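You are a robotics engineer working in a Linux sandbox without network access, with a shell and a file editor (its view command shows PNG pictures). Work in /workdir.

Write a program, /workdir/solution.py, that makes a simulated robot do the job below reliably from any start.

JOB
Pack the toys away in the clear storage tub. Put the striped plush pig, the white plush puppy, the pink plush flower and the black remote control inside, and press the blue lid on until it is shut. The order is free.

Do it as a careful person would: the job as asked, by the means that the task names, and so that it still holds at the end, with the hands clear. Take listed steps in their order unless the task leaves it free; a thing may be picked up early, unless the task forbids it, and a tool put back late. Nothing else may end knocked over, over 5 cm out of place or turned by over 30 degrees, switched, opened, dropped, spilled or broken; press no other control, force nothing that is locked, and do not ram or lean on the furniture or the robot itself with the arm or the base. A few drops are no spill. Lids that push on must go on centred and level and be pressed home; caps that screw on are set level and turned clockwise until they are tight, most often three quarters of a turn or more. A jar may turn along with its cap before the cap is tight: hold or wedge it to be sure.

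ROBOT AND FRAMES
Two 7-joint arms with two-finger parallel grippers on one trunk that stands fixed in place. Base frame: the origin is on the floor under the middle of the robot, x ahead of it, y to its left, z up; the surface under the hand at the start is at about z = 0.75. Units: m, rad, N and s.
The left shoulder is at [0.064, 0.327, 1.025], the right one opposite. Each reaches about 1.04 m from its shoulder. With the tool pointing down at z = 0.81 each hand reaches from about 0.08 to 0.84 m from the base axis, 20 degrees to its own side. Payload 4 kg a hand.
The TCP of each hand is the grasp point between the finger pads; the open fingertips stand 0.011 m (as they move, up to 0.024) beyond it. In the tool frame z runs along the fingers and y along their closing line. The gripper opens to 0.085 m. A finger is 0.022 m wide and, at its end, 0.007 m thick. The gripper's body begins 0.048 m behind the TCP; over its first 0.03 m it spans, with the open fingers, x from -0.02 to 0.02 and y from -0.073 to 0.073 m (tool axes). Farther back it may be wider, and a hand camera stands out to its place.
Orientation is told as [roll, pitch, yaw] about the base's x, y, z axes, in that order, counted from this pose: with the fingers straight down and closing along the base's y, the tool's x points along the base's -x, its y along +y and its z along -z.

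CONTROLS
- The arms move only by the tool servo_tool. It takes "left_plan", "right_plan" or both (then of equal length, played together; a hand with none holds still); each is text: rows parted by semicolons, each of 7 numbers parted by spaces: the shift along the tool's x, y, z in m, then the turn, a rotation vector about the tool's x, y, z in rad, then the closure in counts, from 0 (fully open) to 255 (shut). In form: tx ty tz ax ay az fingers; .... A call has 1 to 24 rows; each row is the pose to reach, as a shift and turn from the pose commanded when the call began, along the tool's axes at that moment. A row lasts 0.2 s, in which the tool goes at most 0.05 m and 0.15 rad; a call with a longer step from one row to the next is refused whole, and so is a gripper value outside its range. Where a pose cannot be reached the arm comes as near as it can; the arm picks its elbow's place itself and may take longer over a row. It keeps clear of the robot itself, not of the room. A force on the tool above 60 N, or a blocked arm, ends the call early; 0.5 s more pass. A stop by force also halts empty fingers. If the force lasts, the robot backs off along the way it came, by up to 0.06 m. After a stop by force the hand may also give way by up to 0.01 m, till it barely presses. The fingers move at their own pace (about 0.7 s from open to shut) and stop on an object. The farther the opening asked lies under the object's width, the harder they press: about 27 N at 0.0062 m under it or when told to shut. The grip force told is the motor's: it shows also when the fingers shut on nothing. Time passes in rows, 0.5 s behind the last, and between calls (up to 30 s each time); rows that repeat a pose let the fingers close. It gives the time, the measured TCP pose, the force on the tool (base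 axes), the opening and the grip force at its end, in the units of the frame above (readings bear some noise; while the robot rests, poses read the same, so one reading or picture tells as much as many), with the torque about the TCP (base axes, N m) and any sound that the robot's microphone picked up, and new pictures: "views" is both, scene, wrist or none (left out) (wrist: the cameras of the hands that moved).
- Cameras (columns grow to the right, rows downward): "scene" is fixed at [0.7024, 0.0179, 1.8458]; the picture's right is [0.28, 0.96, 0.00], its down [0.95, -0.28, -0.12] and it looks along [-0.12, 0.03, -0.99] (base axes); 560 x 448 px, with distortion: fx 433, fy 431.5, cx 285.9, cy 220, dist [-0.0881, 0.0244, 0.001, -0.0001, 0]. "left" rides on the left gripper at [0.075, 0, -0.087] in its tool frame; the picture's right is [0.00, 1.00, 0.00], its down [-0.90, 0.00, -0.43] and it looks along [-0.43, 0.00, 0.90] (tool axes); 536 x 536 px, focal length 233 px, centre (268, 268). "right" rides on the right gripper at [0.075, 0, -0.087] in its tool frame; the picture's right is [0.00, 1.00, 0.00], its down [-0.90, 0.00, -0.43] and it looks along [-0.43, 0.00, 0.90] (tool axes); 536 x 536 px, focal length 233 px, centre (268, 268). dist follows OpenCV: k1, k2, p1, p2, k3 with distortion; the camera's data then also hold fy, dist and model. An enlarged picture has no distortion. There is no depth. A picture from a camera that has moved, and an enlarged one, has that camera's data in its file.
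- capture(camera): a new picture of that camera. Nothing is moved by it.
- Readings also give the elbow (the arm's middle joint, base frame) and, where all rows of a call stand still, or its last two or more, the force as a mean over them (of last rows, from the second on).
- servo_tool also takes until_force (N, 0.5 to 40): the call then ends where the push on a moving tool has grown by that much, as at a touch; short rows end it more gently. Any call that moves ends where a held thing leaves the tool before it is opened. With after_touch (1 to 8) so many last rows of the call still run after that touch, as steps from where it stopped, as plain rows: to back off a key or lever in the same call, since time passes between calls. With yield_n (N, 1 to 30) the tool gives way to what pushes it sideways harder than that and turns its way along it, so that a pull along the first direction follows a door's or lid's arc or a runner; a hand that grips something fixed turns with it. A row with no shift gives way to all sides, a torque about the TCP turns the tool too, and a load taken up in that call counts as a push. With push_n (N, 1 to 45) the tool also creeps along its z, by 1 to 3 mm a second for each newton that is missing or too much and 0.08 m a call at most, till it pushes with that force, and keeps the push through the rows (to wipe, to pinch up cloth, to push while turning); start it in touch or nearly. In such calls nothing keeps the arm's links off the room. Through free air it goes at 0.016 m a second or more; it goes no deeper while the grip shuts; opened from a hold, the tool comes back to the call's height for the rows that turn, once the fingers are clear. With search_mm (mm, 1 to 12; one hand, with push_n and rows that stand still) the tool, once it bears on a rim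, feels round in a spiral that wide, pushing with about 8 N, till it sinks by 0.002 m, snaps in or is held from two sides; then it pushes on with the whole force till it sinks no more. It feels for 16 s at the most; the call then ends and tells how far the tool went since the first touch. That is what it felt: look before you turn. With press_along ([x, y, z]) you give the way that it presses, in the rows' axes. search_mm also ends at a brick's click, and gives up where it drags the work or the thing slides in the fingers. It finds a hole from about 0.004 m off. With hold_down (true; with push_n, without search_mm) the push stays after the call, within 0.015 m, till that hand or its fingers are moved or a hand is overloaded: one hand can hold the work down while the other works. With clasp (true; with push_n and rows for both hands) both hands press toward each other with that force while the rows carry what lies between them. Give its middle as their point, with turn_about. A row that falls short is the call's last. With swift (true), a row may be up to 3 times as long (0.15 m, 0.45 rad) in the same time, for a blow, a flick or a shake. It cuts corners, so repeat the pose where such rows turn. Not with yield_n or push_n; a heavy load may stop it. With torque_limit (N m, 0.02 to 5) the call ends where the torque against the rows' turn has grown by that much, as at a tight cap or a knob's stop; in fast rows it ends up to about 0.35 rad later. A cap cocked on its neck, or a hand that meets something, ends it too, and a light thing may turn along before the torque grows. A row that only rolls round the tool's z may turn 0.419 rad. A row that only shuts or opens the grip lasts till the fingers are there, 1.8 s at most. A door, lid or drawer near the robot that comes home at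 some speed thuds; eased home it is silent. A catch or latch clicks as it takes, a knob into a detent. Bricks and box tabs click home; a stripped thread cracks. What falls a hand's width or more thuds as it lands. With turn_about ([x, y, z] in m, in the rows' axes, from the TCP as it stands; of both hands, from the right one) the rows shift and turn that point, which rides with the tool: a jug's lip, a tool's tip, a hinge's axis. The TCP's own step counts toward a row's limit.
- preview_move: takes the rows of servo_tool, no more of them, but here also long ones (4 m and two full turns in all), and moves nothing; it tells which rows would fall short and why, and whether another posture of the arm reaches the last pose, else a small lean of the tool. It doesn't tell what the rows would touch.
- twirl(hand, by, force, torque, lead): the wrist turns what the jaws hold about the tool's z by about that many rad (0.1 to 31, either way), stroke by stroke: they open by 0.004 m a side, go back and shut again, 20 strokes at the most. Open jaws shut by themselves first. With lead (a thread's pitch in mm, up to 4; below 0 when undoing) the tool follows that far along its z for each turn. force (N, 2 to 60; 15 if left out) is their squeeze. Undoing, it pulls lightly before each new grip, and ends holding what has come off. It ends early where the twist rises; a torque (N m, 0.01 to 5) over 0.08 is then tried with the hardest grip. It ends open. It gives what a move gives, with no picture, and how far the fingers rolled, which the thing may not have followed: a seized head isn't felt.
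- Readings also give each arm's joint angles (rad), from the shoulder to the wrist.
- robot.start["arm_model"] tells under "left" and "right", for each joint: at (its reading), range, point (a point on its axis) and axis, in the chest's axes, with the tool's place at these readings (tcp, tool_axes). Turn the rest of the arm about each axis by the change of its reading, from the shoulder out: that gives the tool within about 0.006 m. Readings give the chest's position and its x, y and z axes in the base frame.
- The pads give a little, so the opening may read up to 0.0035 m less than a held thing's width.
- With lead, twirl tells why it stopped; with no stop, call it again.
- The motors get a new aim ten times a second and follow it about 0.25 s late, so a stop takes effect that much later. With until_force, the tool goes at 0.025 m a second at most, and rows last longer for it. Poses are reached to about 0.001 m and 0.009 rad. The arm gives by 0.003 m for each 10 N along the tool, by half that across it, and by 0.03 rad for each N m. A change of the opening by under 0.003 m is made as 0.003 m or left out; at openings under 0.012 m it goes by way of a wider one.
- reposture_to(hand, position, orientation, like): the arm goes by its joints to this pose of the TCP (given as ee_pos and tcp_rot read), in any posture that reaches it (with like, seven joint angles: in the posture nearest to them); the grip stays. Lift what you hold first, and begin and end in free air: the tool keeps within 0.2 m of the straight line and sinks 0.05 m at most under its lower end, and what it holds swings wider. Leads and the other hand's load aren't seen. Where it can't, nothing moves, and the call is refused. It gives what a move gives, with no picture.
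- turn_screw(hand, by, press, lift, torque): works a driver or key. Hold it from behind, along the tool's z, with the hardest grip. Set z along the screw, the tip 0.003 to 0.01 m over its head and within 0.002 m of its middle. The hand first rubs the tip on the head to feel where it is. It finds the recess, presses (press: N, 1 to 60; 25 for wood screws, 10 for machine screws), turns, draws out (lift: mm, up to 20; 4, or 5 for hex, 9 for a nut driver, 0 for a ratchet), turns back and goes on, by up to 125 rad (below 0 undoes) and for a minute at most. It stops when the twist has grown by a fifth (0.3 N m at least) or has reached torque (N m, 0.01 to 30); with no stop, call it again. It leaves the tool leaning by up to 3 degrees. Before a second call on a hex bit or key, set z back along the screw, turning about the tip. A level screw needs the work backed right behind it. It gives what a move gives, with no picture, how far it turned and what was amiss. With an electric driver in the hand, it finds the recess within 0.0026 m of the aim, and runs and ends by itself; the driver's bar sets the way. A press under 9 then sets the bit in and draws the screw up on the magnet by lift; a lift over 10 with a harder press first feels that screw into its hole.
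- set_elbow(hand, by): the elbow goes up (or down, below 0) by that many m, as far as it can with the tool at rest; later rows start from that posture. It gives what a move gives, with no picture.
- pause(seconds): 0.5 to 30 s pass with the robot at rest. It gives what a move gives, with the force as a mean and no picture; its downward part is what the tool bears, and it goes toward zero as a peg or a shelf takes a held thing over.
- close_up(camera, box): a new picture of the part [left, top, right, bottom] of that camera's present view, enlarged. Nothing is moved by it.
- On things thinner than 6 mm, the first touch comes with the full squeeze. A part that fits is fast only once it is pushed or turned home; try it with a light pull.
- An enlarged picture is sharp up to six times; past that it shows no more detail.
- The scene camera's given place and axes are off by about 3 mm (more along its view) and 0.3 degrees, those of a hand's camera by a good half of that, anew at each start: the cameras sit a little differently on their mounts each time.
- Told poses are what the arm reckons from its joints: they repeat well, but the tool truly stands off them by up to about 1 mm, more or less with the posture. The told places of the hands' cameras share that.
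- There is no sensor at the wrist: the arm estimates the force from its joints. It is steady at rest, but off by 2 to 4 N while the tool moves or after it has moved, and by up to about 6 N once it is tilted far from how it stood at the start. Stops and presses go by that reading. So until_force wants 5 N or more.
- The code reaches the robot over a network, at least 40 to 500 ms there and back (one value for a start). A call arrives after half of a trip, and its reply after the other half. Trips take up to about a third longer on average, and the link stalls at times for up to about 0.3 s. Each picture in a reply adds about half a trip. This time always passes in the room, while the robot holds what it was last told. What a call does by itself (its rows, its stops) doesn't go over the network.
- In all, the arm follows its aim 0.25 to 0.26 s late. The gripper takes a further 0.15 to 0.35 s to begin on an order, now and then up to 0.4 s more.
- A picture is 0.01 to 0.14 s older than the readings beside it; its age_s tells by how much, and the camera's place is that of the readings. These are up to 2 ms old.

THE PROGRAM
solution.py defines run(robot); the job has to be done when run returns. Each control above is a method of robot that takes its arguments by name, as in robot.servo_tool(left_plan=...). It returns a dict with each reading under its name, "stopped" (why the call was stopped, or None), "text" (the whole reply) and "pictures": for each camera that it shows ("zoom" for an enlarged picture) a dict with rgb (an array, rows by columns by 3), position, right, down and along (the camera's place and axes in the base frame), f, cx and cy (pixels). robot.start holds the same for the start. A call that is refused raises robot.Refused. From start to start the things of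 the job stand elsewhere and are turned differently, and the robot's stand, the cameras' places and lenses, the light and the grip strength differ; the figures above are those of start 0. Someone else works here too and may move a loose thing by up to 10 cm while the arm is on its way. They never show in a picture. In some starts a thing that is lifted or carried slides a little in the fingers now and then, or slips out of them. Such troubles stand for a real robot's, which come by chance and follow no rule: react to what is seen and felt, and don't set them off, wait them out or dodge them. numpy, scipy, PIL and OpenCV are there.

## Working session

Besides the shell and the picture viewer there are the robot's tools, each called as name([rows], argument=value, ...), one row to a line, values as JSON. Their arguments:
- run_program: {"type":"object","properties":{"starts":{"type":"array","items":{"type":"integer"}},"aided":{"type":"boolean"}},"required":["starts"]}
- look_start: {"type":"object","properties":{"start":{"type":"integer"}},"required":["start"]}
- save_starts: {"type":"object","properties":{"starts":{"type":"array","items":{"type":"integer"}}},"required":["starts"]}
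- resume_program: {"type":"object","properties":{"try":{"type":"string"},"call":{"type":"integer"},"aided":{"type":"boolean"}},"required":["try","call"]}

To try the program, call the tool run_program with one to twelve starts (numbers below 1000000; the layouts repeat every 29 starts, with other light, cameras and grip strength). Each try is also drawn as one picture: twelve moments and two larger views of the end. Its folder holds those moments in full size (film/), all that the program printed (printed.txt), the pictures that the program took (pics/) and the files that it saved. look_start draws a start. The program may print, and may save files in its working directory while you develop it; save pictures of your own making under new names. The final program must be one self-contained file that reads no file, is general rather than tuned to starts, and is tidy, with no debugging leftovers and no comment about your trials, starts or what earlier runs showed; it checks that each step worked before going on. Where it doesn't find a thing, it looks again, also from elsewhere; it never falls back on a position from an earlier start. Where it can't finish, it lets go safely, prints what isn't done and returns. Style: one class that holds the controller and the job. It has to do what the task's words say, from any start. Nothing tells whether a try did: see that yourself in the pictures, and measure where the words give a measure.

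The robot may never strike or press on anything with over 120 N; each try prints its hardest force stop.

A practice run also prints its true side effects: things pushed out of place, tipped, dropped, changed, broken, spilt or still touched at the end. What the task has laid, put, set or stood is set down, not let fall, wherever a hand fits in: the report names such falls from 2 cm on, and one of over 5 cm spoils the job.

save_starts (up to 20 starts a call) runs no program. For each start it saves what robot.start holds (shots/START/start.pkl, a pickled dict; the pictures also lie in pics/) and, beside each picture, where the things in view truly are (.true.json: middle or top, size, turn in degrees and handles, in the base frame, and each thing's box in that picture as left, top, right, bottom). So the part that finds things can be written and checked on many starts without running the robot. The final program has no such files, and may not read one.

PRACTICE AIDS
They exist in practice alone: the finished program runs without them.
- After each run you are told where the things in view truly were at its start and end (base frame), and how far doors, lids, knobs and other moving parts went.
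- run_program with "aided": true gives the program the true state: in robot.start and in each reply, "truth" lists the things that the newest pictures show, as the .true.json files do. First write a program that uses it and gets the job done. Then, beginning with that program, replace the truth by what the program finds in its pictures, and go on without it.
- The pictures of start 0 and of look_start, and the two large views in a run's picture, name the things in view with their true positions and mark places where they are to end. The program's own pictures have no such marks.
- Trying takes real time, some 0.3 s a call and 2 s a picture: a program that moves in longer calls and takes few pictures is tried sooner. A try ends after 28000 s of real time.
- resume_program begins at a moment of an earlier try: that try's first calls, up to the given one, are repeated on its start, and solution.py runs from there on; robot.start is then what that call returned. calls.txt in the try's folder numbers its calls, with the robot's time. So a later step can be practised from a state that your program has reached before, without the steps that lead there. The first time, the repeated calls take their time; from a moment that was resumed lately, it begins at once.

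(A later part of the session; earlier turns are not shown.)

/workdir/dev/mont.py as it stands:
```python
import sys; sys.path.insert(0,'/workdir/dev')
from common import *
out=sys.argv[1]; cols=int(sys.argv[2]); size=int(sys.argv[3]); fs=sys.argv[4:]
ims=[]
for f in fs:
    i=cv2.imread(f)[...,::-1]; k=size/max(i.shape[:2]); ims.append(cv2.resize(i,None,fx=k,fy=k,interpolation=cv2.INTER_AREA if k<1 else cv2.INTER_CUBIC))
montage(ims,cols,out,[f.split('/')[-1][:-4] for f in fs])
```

run_program(starts=[92,93,94,95,96,97,98,99,100,101,102,103])

```text
start 92: the program ran to its end; ended at 289 s after 148 calls; force stops 0; side effects: none; picture: runs/076_start92/film.png
truly, at the start (base frame, m): remote control middle [0.269, 0.191, 0.761], turned -3.0 degrees; storage tub top [0.539, 0.351, 0.753], turned -150.0 degrees; striped plush pig middle [0.4, -0.104, 0.776]; storage tub middle [0.539, 0.351, 0.802], turned -150.0 degrees; plush puppy middle [0.74, 0.081, 0.768]; plush flower middle [0.592, -0.049, 0.768]; drive stick middle [0.313, 0.193, 0.787], turned to -0.0 degrees (shut 0.0, open 25.0)
truly, at the end (base frame, m): remote control middle [0.567, 0.31, 0.764], turned 25.0 degrees; striped plush pig middle [0.546, 0.296, 0.802]; storage tub middle [0.541, 0.351, 0.802], turned -149.0 degrees; plush puppy middle [0.548, 0.366, 0.801]; plush flower middle [0.529, 0.373, 0.77]
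truly, parts that move: drive stick turns from 0 (shut) to 25 (open) degrees: -0 at the start, -0 to 0.1 on the way, 0 at the end; light button slides from 0 (shut) to 3 (open) mm: -0 at the start, -0 to -0 on the way, -0 at the end; front wheels turns from 0 (shut) to 360 (open) degrees: 6 at the start, 6 to 6 on the way, 6 at the end; rear wheels turns from 0 (shut) to 360 (open) degrees: 0 at the start, 0 to 0 on the way, 0 at the end; clear pencil case lid turns from 0 (shut) to 115 (open) degrees: -0 at the start, -0 to -0 on the way, -0 at the end; blue pencil case lid turns from 0 (shut) to 115 (open) degrees: -0 at the start, -0 to -0 on the way, -0 at the end; pink box lid turns from 0 (shut) to 115 (open) degrees: -0 at the start, -0 to -0 on the way, -0 at the end
The toys are in the tub and the lid is shut.

start 93: the program ran to its end; ended at 322 s after 151 calls; force stops 0; side effects: none; picture: runs/076_start93/film.png
truly, at the start (base frame, m): remote control middle [0.316, 0.191, 0.761], turned 4.0 degrees; storage tub top [0.617, 0.409, 0.753], turned 2.0 degrees; striped plush pig middle [0.45, -0.104, 0.776]; storage tub middle [0.617, 0.409, 0.802], turned 2.0 degrees; plush puppy middle [0.79, 0.081, 0.768]; plush flower middle [0.642, -0.049, 0.768]; drive stick middle [0.36, 0.198, 0.787], turned to -0.0 degrees (shut 0.0, open 25.0); artificial plant middle [0.633, 0.084, 0.781], turned -129.0 degrees; light button middle [0.281, 0.17, 0.764], slid to -0.0 (shut 0.0, open 0.003)
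truly, at the end (base frame, m): remote control middle [0.617, 0.362, 0.764], turned -3.0 degrees; striped plush pig middle [0.595, 0.36, 0.802]; storage tub middle [0.618, 0.409, 0.802], turned 2.0 degrees; plush puppy middle [0.629, 0.422, 0.801]; plush flower middle [0.616, 0.437, 0.77]
truly, parts that move: drive stick turns from 0 (shut) to 25 (open) degrees: -0 at the start, -0.1 to -0 on the way, 0 at the end; light button slides from 0 (shut) to 3 (open) mm: -0 at the start, -0 to -0 on the way, -0 at the end; front wheels turns from 0 (shut) to 360 (open) degrees: 6 at the start, 6 to 6 on the way, 6 at the end; rear wheels turns from 0 (shut) to 360 (open) degrees: 0 at the start, 0 to 0 on the way, 0 at the end; clear pencil case lid turns from 0 (shut) to 115 (open) degrees: -0 at the start, -0 to -0 on the way, -0 at the end; blue pencil case lid turns from 0 (shut) to 115 (open) degrees: -0 at the start, -0 to -0 on the way, -0 at the end; pink box lid turns from 0 (shut) to 115 (open) degrees: -0 at the start, -0 to -0 on the way, -0 at the end
The toys are in the tub and the lid is shut.

start 94: the program ran to its end; ended at 288 s after 139 calls; force stops 0; side effects: none; picture: runs/076_start94/film.png
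truly, at the start (base frame, m): remote control middle [0.336, 0.385, 0.761], turned -87.0 degrees; storage tub top [0.589, 0.372, 0.753], turned 28.0 degrees; striped plush pig middle [0.4, -0.104, 0.776]; storage tub middle [0.589, 0.372, 0.802], turned 28.0 degrees; plush puppy middle [0.74, 0.081, 0.768]; plush flower middle [0.592, -0.049, 0.768]; drive stick middle [0.342, 0.341, 0.787], turned to -0.0 degrees (shut 0.0, open 25.0); light button middle [0.316, 0.42, 0.764], slid to -0.0 (shut 0.0, open 0.003); artificial plant middle [0.583, 0.084, 0.781], turned -129.0 degrees
truly, at the end (base frame, m): remote control middle [0.612, 0.328, 0.764], turned -156.0 degrees; striped plush pig middle [0.643, 0.38, 0.794]; storage tub middle [0.59, 0.372, 0.802], turned 29.0 degrees; plush puppy middle [0.606, 0.409, 0.811]; plush flower middle [0.575, 0.396, 0.77]
truly, parts that move: drive stick turns from 0 (shut) to 25 (open) degrees: -0 at the start, -0 to 0.2 on the way, 0 at the end; light button slides from 0 (shut) to 3 (open) mm: -0 at the start, -0 to -0 on the way, -0 at the end; front wheels turns from 0 (shut) to 360 (open) degrees: 6 at the start, 6 to 6 on the way, 6 at the end; rear wheels turns from 0 (shut) to 360 (open) degrees: 0 at the start, 0 to 0 on the way, 0 at the end; clear pencil case lid turns from 0 (shut) to 115 (open) degrees: -0 at the start, -0 to -0 on the way, -0 at the end; blue pencil case lid turns from 0 (shut) to 115 (open) degrees: -0 at the start, -0 to -0 on the way, -0 at the end; pink box lid turns from 0 (shut) to 115 (open) degrees: -0 at the start, -0 to -0 on the way, -0 at the end
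The toys are in the tub and the lid is shut.

start 95: the program ran to its end; ended at 319 s after 139 calls; force stops 0; side effects: none; picture: runs/076_start95/film.png
truly, at the start (base frame, m): remote control middle [0.469, 0.166, 0.761], turned 34.0 degrees; storage tub top [0.698, 0.371, 0.753], turned -154.0 degrees; striped plush pig middle [0.5, -0.154, 0.776]; storage tub middle [0.698, 0.371, 0.802], turned -154.0 degrees; plush puppy middle [0.84, 0.031, 0.768]; plush flower middle [0.692, -0.099, 0.768]; drive stick middle [0.503, 0.194, 0.787], turned to -0.0 degrees (shut 0.0, open 25.0); light button middle [0.449, 0.13, 0.764], slid to -0.0 (shut 0.0, open 0.003); artificial plant middle [0.683, 0.034, 0.781], turned -129.0 degrees
truly, at the end (base frame, m): remote control middle [0.72, 0.326, 0.764], turned 23.0 degrees; striped plush pig middle [0.694, 0.314, 0.802]; storage tub middle [0.699, 0.371, 0.802], turned -154.0 degrees; plush puppy middle [0.712, 0.387, 0.8]; plush flower middle [0.688, 0.386, 0.77]
truly, parts that move: drive stick turns from 0 (shut) to 25 (open) degrees: -0 at the start, -0.1 to -0 on the way, -0 at the end; light button slides from 0 (shut) to 3 (open) mm: -0 at the start, -0 to -0 on the way, -0 at the end; front wheels turns from 0 (shut) to 360 (open) degrees: 6 at the start, 6 to 6 on the way, 6 at the end; rear wheels turns from 0 (shut) to 360 (open) degrees: 0 at the start, 0 to 0 on the way, 0 at the end; clear pencil case lid turns from 0 (shut) to 115 (open) degrees: -0 at the start, -0 to -0 on the way, -0 at the end; blue pencil case lid turns from 0 (shut) to 115 (open) degrees: -0 at the start, -0 to -0 on the way, -0 at the end; pink box lid turns from 0 (shut) to 115 (open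) degrees: -0 at the start, -0 to -0 on the way, -0 at the end
The toys are in the tub and the lid is shut.

start 96: the program ran to its end; ended at 325 s after 142 calls; force stops 0; side effects: none; picture: runs/076_start96/film.png
truly, at the start (base frame, m): remote control middle [0.324, 0.026, 0.761], turned 112.0 degrees; storage tub top [0.756, 0.496, 0.753], turned 5.0 degrees; striped plush pig middle [0.5, -0.054, 0.776]; storage tub middle [0.756, 0.496, 0.802], turned 5.0 degrees; plush puppy middle [0.84, 0.131, 0.768]; plush flower middle [0.692, 0.001, 0.768]; light button middle [0.355, -0.001, 0.764], slid to -0.0 (shut 0.0, open 0.003); drive stick middle [0.304, 0.065, 0.787], turned to -0.0 degrees (shut 0.0, open 25.0); artificial plant middle [0.683, 0.134, 0.781], turned -129.0 degrees
truly, at the end (base frame, m): remote control middle [0.759, 0.446, 0.764], turned -180.0 degrees; striped plush pig middle [0.793, 0.47, 0.801]; storage tub middle [0.755, 0.497, 0.802], turned 6.0 degrees; plush puppy middle [0.769, 0.517, 0.81]; plush flower middle [0.75, 0.521, 0.77]
truly, parts that move: light button slides from 0 (shut) to 3 (open) mm: -0 at the start, -0 to -0 on the way, -0 at the end; drive stick turns from 0 (shut) to 25 (open) degrees: -0 at the start, -0 to 0.3 on the way, -0 at the end; front wheels turns from 0 (shut) to 360 (open) degrees: 6 at the start, 6 to 6 on the way, 6 at the end; rear wheels turns from 0 (shut) to 360 (open) degrees: 0 at the start, 0 to 0 on the way, 0 at the end; test button slides from 0 (shut) to 3 (open) mm: -0 at the start, -0 to -0 on the way, -0 at the end; green box lid turns from 0 (shut) to 115 (open) degrees: -0 at the start, -0 to -0 on the way, -0 at the end; clear pencil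 case lid turns from 0 (shut) to 115 (open) degrees: -0 at the start, -0 to -0 on the way, -0 at the end; blue pencil case lid turns from 0 (shut) to 115 (open) degrees: -0 at the start, -0 to -0 on the way, -0 at the end
The toys are in the tub and the lid is shut.

start 97: the program ran to its end; ended at 308 s after 144 calls; force stops 0; side effects: none; picture: runs/076_start97/film.png
truly, at the start (base frame, m): remote control middle [0.413, -0.038, 0.761], turned 18.0 degrees; storage tub top [0.792, 0.284, 0.753], turned 5.0 degrees; striped plush pig middle [0.4, -0.154, 0.776]; storage tub middle [0.792, 0.284, 0.802], turned 5.0 degrees; plush puppy middle [0.74, 0.031, 0.768]; plush flower middle [0.592, -0.099, 0.768]; drive stick middle [0.454, -0.021, 0.787], turned to -0.0 degrees (shut 0.0, open 25.0); light button middle [0.384, -0.067, 0.764], slid to -0.0 (shut 0.0, open 0.003); artificial plant middle [0.583, 0.034, 0.781], turned -129.0 degrees
truly, at the end (base frame, m): remote control middle [0.794, 0.236, 0.764], turned 178.0 degrees; striped plush pig middle [0.841, 0.275, 0.789]; storage tub middle [0.793, 0.283, 0.802], turned 5.0 degrees; plush puppy middle [0.817, 0.321, 0.801]; plush flower middle [0.77, 0.307, 0.77]
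truly, parts that move: drive stick turns from 0 (shut) to 25 (open) degrees: -0 at the start, -0.1 to -0 on the way, 0 at the end; light button slides from 0 (shut) to 3 (open) mm: -0 at the start, -0 to -0 on the way, -0 at the end; front wheels turns from 0 (shut) to 360 (open) degrees: 6 at the start, 6 to 6 on the way, 6 at the end; rear wheels turns from 0 (shut) to 360 (open) degrees: 0 at the start, 0 to 0 on the way, 0 at the end; clear pencil case lid turns from 0 (shut) to 115 (open) degrees: -0 at the start, -0 to -0 on the way, -0 at the end; blue pencil case lid turns from 0 (shut) to 115 (open) degrees: -0 at the start, -0 to -0 on the way, -0 at the end; pink box lid turns from 0 (shut) to 115 (open) degrees: -0 at the start, -0 to -0 on the way, -0 at the end
The toys are in the tub and the lid is shut.

start 98: the program ran to its end; ended at 304 s after 139 calls; force stops 0; side effects: none; picture: runs/076_start98/film.png
truly, at the start (base frame, m): remote control middle [0.37, 0.127, 0.761], turned 104.0 degrees; storage tub top [0.61, 0.368, 0.753], turned 82.0 degrees; striped plush pig middle [0.4, -0.054, 0.776]; storage tub middle [0.61, 0.368, 0.802], turned 82.0 degrees; plush puppy middle [0.74, 0.131, 0.768]; plush flower middle [0.592, 0.001, 0.768]; drive stick middle [0.355, 0.169, 0.787], turned to -0.0 degrees (shut 0.0, open 25.0); artificial plant middle [0.583, 0.134, 0.781], turned -129.0 degrees
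truly, at the end (base frame, m): remote control middle [0.604, 0.32, 0.764], turned 168.0 degrees; striped plush pig middle [0.659, 0.342, 0.794]; storage tub middle [0.611, 0.368, 0.802], turned 82.0 degrees; plush puppy middle [0.647, 0.388, 0.81]; plush flower middle [0.615, 0.396, 0.77]
truly, parts that move: drive stick turns from 0 (shut) to 25 (open) degrees: -0 at the start, -0.1 to -0 on the way, -0 at the end; light button slides from 0 (shut) to 3 (open) mm: -0 at the start, -0 to -0 on the way, -0 at the end; front wheels turns from 0 (shut) to 360 (open) degrees: 6 at the start, 6 to 6 on the way, 6 at the end; rear wheels turns from 0 (shut) to 360 (open) degrees: 0 at the start, 0 to 0 on the way, 0 at the end; clear pencil case lid turns from 0 (shut) to 115 (open) degrees: -0 at the start, -0 to -0 on the way, -0 at the end; blue pencil case lid turns from 0 (shut) to 115 (open) degrees: -0 at the start, -0 to -0 on the way, -0 at the end; pink box lid turns from 0 (shut) to 115 (open) degrees: -0 at the start, -0 to -0 on the way, -0 at the end
The toys are in the tub and the lid is shut.

start 99: the program ran to its end; ended at 306 s after 139 calls; force stops 0; side effects: none; picture: runs/076_start99/film.png
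truly, at the start (base frame, m): remote control middle [0.458, 0.076, 0.761], turned -112.0 degrees; storage tub top [0.636, 0.429, 0.753], turned -164.0 degrees; striped plush pig middle [0.5, -0.054, 0.776]; storage tub middle [0.636, 0.429, 0.802], turned -164.0 degrees; plush puppy middle [0.84, 0.131, 0.768]; plush flower middle [0.692, 0.001, 0.768]; drive stick middle [0.445, 0.034, 0.787], turned to -0.0 degrees (shut 0.0, open 25.0); artificial plant middle [0.683, 0.134, 0.781], turned -129.0 degrees
truly, at the end (base frame, m): remote control middle [0.651, 0.382, 0.764], turned 12.0 degrees; striped plush pig middle [0.627, 0.374, 0.802]; storage tub middle [0.637, 0.429, 0.802], turned -163.0 degrees; plush puppy middle [0.65, 0.443, 0.801]; plush flower middle [0.629, 0.455, 0.77]
truly, parts that move: drive stick turns from 0 (shut) to 25 (open) degrees: -0 at the start, -0 to 0.1 on the way, 0 at the end; light button slides from 0 (shut) to 3 (open) mm: -0 at the start, -0 to -0 on the way, -0 at the end; front wheels turns from 0 (shut) to 360 (open) degrees: 6 at the start, 6 to 6 on the way, 6 at the end; clear pencil case lid turns from 0 (shut) to 115 (open) degrees: -0 at the start, -0 to -0 on the way, -0 at the end; blue pencil case lid turns from 0 (shut) to 115 (open) degrees: -0 at the start, -0 to -0 on the way, -0 at the end; pink box lid turns from 0 (shut) to 115 (open) degrees: -0 at the start, -0 to -0 on the way, -0 at the end
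The toys are in the tub and the lid is shut.

start 100: the program ran to its end; ended at 316 s after 139 calls; force stops 0; side effects: none; picture: runs/076_start100/film.png
truly, at the start (base frame, m): remote control middle [0.269, 0.042, 0.761], turned 82.0 degrees; storage tub top [0.643, 0.338, 0.753], turned 113.0 degrees; striped plush pig middle [0.45, -0.104, 0.776]; storage tub middle [0.643, 0.338, 0.802], turned 113.0 degrees; plush puppy middle [0.79, 0.081, 0.768]; plush flower middle [0.642, -0.049, 0.768]; drive stick middle [0.271, 0.086, 0.787], turned to -0.0 degrees (shut 0.0, open 25.0); artificial plant middle [0.633, 0.084, 0.781], turned -129.0 degrees; light button middle [0.282, 0.004, 0.764], slid to -0.0 (shut 0.0, open 0.003)
truly, at the end (base frame, m): remote control middle [0.664, 0.29, 0.764], turned -163.0 degrees; storage tub top [0.643, 0.338, 0.753], turned 113.0 degrees; striped plush pig middle [0.695, 0.33, 0.797]; storage tub middle [0.643, 0.338, 0.802], turned 113.0 degrees; plush puppy middle [0.656, 0.361, 0.811]; plush flower middle [0.635, 0.361, 0.77]
truly, parts that move: drive stick turns from 0 (shut) to 25 (open) degrees: -0 at the start, -0 to -0 on the way, 0 at the end; light button slides from 0 (shut) to 3 (open) mm: -0 at the start, -0 to -0 on the way, -0 at the end; front wheels turns from 0 (shut) to 360 (open) degrees: 6 at the start, 6 to 6 on the way, 6 at the end; rear wheels turns from 0 (shut) to 360 (open) degrees: 0 at the start, 0 to 0 on the way, 0 at the end; clear pencil case lid turns from 0 (shut) to 115 (open) degrees: -0 at the start, -0 to -0 on the way, -0 at the end; blue pencil case lid turns from 0 (shut) to 115 (open) degrees: -0 at the start, -0 to -0 on the way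, -0 at the end; pink box lid turns from 0 (shut) to 115 (open) degrees: -0 at the start, -0 to -0 on the way, -0 at the end
The toys are in the tub and the lid is shut.

start 101: the program ran to its end; ended at 321 s after 139 calls; force stops 0; side effects: none; picture: runs/076_start101/film.png
truly, at the start (base frame, m): remote control middle [0.414, 0.236, 0.761], turned 113.0 degrees; storage tub top [0.681, 0.457, 0.753], turned -4.0 degrees; striped plush pig middle [0.5, -0.104, 0.776]; storage tub middle [0.681, 0.457, 0.802], turned -4.0 degrees; plush puppy middle [0.84, 0.081, 0.768]; plush flower middle [0.692, -0.049, 0.768]; drive stick middle [0.393, 0.275, 0.787], turned to -0.0 degrees (shut 0.0, open 25.0); artificial plant middle [0.683, 0.084, 0.781], turned -129.0 degrees
truly, at the end (base frame, m): remote control middle [0.678, 0.413, 0.764], turned 173.0 degrees; striped plush pig middle [0.715, 0.42, 0.802]; storage tub middle [0.682, 0.459, 0.802], turned -4.0 degrees; plush puppy middle [0.709, 0.477, 0.806]; plush flower middle [0.677, 0.491, 0.77]
truly, parts that move: drive stick turns from 0 (shut) to 25 (open) degrees: -0 at the start, -0.1 to 0.1 on the way, -0 at the end; light button slides from 0 (shut) to 3 (open) mm: -0 at the start, -0 to -0 on the way, -0 at the end; front wheels turns from 0 (shut) to 360 (open) degrees: 6 at the start, 6 to 6 on the way, 6 at the end; rear wheels turns from 0 (shut) to 360 (open) degrees: 0 at the start, 0 to 0 on the way, 0 at the end; test button slides from 0 (shut) to 3 (open) mm: -0 at the start, -0 to -0 on the way, -0 at the end; clear pencil case lid turns from 0 (shut) to 115 (open) degrees: -0 at the start, -0 to -0 on the way, -0 at the end; blue pencil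 case lid turns from 0 (shut) to 115 (open) degrees: -0 at the start, -0 to -0 on the way, -0 at the end; tester spring slides from 0 (shut) to 3 (open) mm: -0 at the start, -0 to -0 on the way, -0 at the end
The toys are in the tub and the lid is shut.

start 102: the program ran to its end; ended at 464 s after 213 calls; force stops 0; side effects: none; picture: runs/076_start102/film.png
truly, at the start (base frame, m): remote control middle [0.208, -0.013, 0.761], turned 72.0 degrees; storage tub top [0.528, 0.325, 0.753], turned -16.0 degrees; striped plush pig middle [0.4, -0.154, 0.776]; storage tub middle [0.528, 0.325, 0.802], turned -16.0 degrees; plush puppy middle [0.74, 0.031, 0.768]; plush flower middle [0.592, -0.099, 0.768]; artificial plant middle [0.583, 0.034, 0.781], turned -129.0 degrees; light button middle [0.214, -0.053, 0.764], slid to -0.0 (shut 0.0, open 0.003); drive stick middle [0.218, 0.03, 0.787], turned to -0.0 degrees (shut 0.0, open 25.0)
truly, at the end (base frame, m): remote control middle [0.518, 0.282, 0.764], turned 162.0 degrees; striped plush pig middle [0.557, 0.293, 0.801]; storage tub middle [0.528, 0.327, 0.802], turned -16.0 degrees; plush puppy middle [0.547, 0.342, 0.813]; plush flower middle [0.534, 0.352, 0.77]
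truly, parts that move: light button slides from 0 (shut) to 3 (open) mm: -0 at the start, -0 to -0 on the way, -0 at the end; drive stick turns from 0 (shut) to 25 (open) degrees: -0 at the start, -0 to 0.1 on the way, -0 at the end; rear wheels turns from 0 (shut) to 360 (open) degrees: 0 at the start, 0 to 0 on the way, 0 at the end; front wheels turns from 0 (shut) to 360 (open) degrees: 6 at the start, 6 to 6 on the way, 6 at the end; green box lid turns from 0 (shut) to 115 (open) degrees: -0 at the start, -0 to -0 on the way, -0 at the end; clear pencil case lid turns from 0 (shut) to 115 (open) degrees: -0 at the start, -0 to -0 on the way, -0 at the end; blue pencil case lid turns from 0 (shut) to 115 (open) degrees: -0 at the start, -0 to -0 on the way, -0 at the end; pink box lid turns from 0 (shut) to 115 (open) degrees: -0 at the start, -0 to -0 on the way, -0 at the end
The toys are in the tub and the lid is shut.

start 103: the program ran to its end; ended at 301 s after 139 calls; force stops 0; side effects: none; picture: runs/076_start103/film.png
truly, at the start (base frame, m): remote control middle [0.505, 0.324, 0.761], turned 5.0 degrees; storage tub top [0.702, 0.309, 0.753], turned -172.0 degrees; striped plush pig middle [0.45, -0.154, 0.776]; storage tub middle [0.702, 0.309, 0.802], turned -172.0 degrees; plush puppy middle [0.79, 0.031, 0.768]; plush flower middle [0.642, -0.099, 0.768]; artificial plant middle [0.633, 0.034, 0.781], turned -129.0 degrees; light button middle [0.471, 0.303, 0.764], slid to -0.0 (shut 0.0, open 0.003); drive stick middle [0.549, 0.331, 0.787], turned to -0.0 degrees (shut 0.0, open 25.0)
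truly, at the end (base frame, m): remote control middle [0.705, 0.262, 0.764], turned 2.0 degrees; striped plush pig middle [0.687, 0.259, 0.802]; storage tub middle [0.703, 0.309, 0.802], turned -172.0 degrees; plush puppy middle [0.717, 0.324, 0.8]; plush flower middle [0.698, 0.336, 0.77]
truly, parts that move: light button slides from 0 (shut) to 3 (open) mm: -0 at the start, -0 to -0 on the way, -0 at the end; drive stick turns from 0 (shut) to 25 (open) degrees: -0 at the start, -0 to 0.1 on the way, 0 at the end; front wheels turns from 0 (shut) to 360 (open) degrees: 6 at the start, 6 to 6 on the way, 6 at the end; rear wheels turns from 0 (shut) to 360 (open) degrees: 0 at the start, 0 to 0 on the way, 0 at the end; clear pencil case lid turns from 0 (shut) to 115 (open) degrees: -0 at the start, -0 to -0 on the way, -0 at the end; blue pencil case lid turns from 0 (shut) to 115 (open) degrees: -0 at the start, -0 to -0 on the way, -0 at the end; car power switch slides from 0 (shut) to 6 (open) mm: 0 at the start, 0 to 0 on the way, 0 at the end; pink box lid turns from 0 (shut) to 115 (open) degrees: -0 at the start, -0 to -0 on the way, -0 at the end
The toys are in the tub and the lid is shut.
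```

```bash
cd /workdir && ls runs/076_start102/pics/*.png | xargs -n1 basename | tr '\n' ' '; python3 dev/mont.py /tmp/m.png 4 360 $(ls runs/076_start102/pics/*.png | grep -v /000_ | head -16)
```

```text
000_left.png 000_right.png 000_scene.png 005_scene.png 009_left.png 011_left.png 016_scene.png 019_left.png 023_left.png 025_left.png 030_left.png 033_left.png 037_right.png 042_left.png 045_left.png 050_left.png 055_left.png 060_left.png 062_left.png 069_left.png 072_left.png 076_scene.png 078_left.png 079_left.png 083_scene.png 086_left.png 088_left.png 095_left.png 099_left.png 108_left.png 111_left.png 117_left.png 120_left.png 129_left.png 132_left.png 138_left.png 141_left.png 150_left.png 152_left.png 158_left.png 161_left.png 169_scene.png 172_left.png 174_left.png 179_scene.png 181_left.png 183_left.png 188_left.png 190_zoom.png 192_right.png 194_right.png 204_right.png 212_right.png 215_zoom.png 220_zoom.png 225_zoom.png 227_zoom.png 229_zoom.png 236_zoom.png 241_zoom.png 
```

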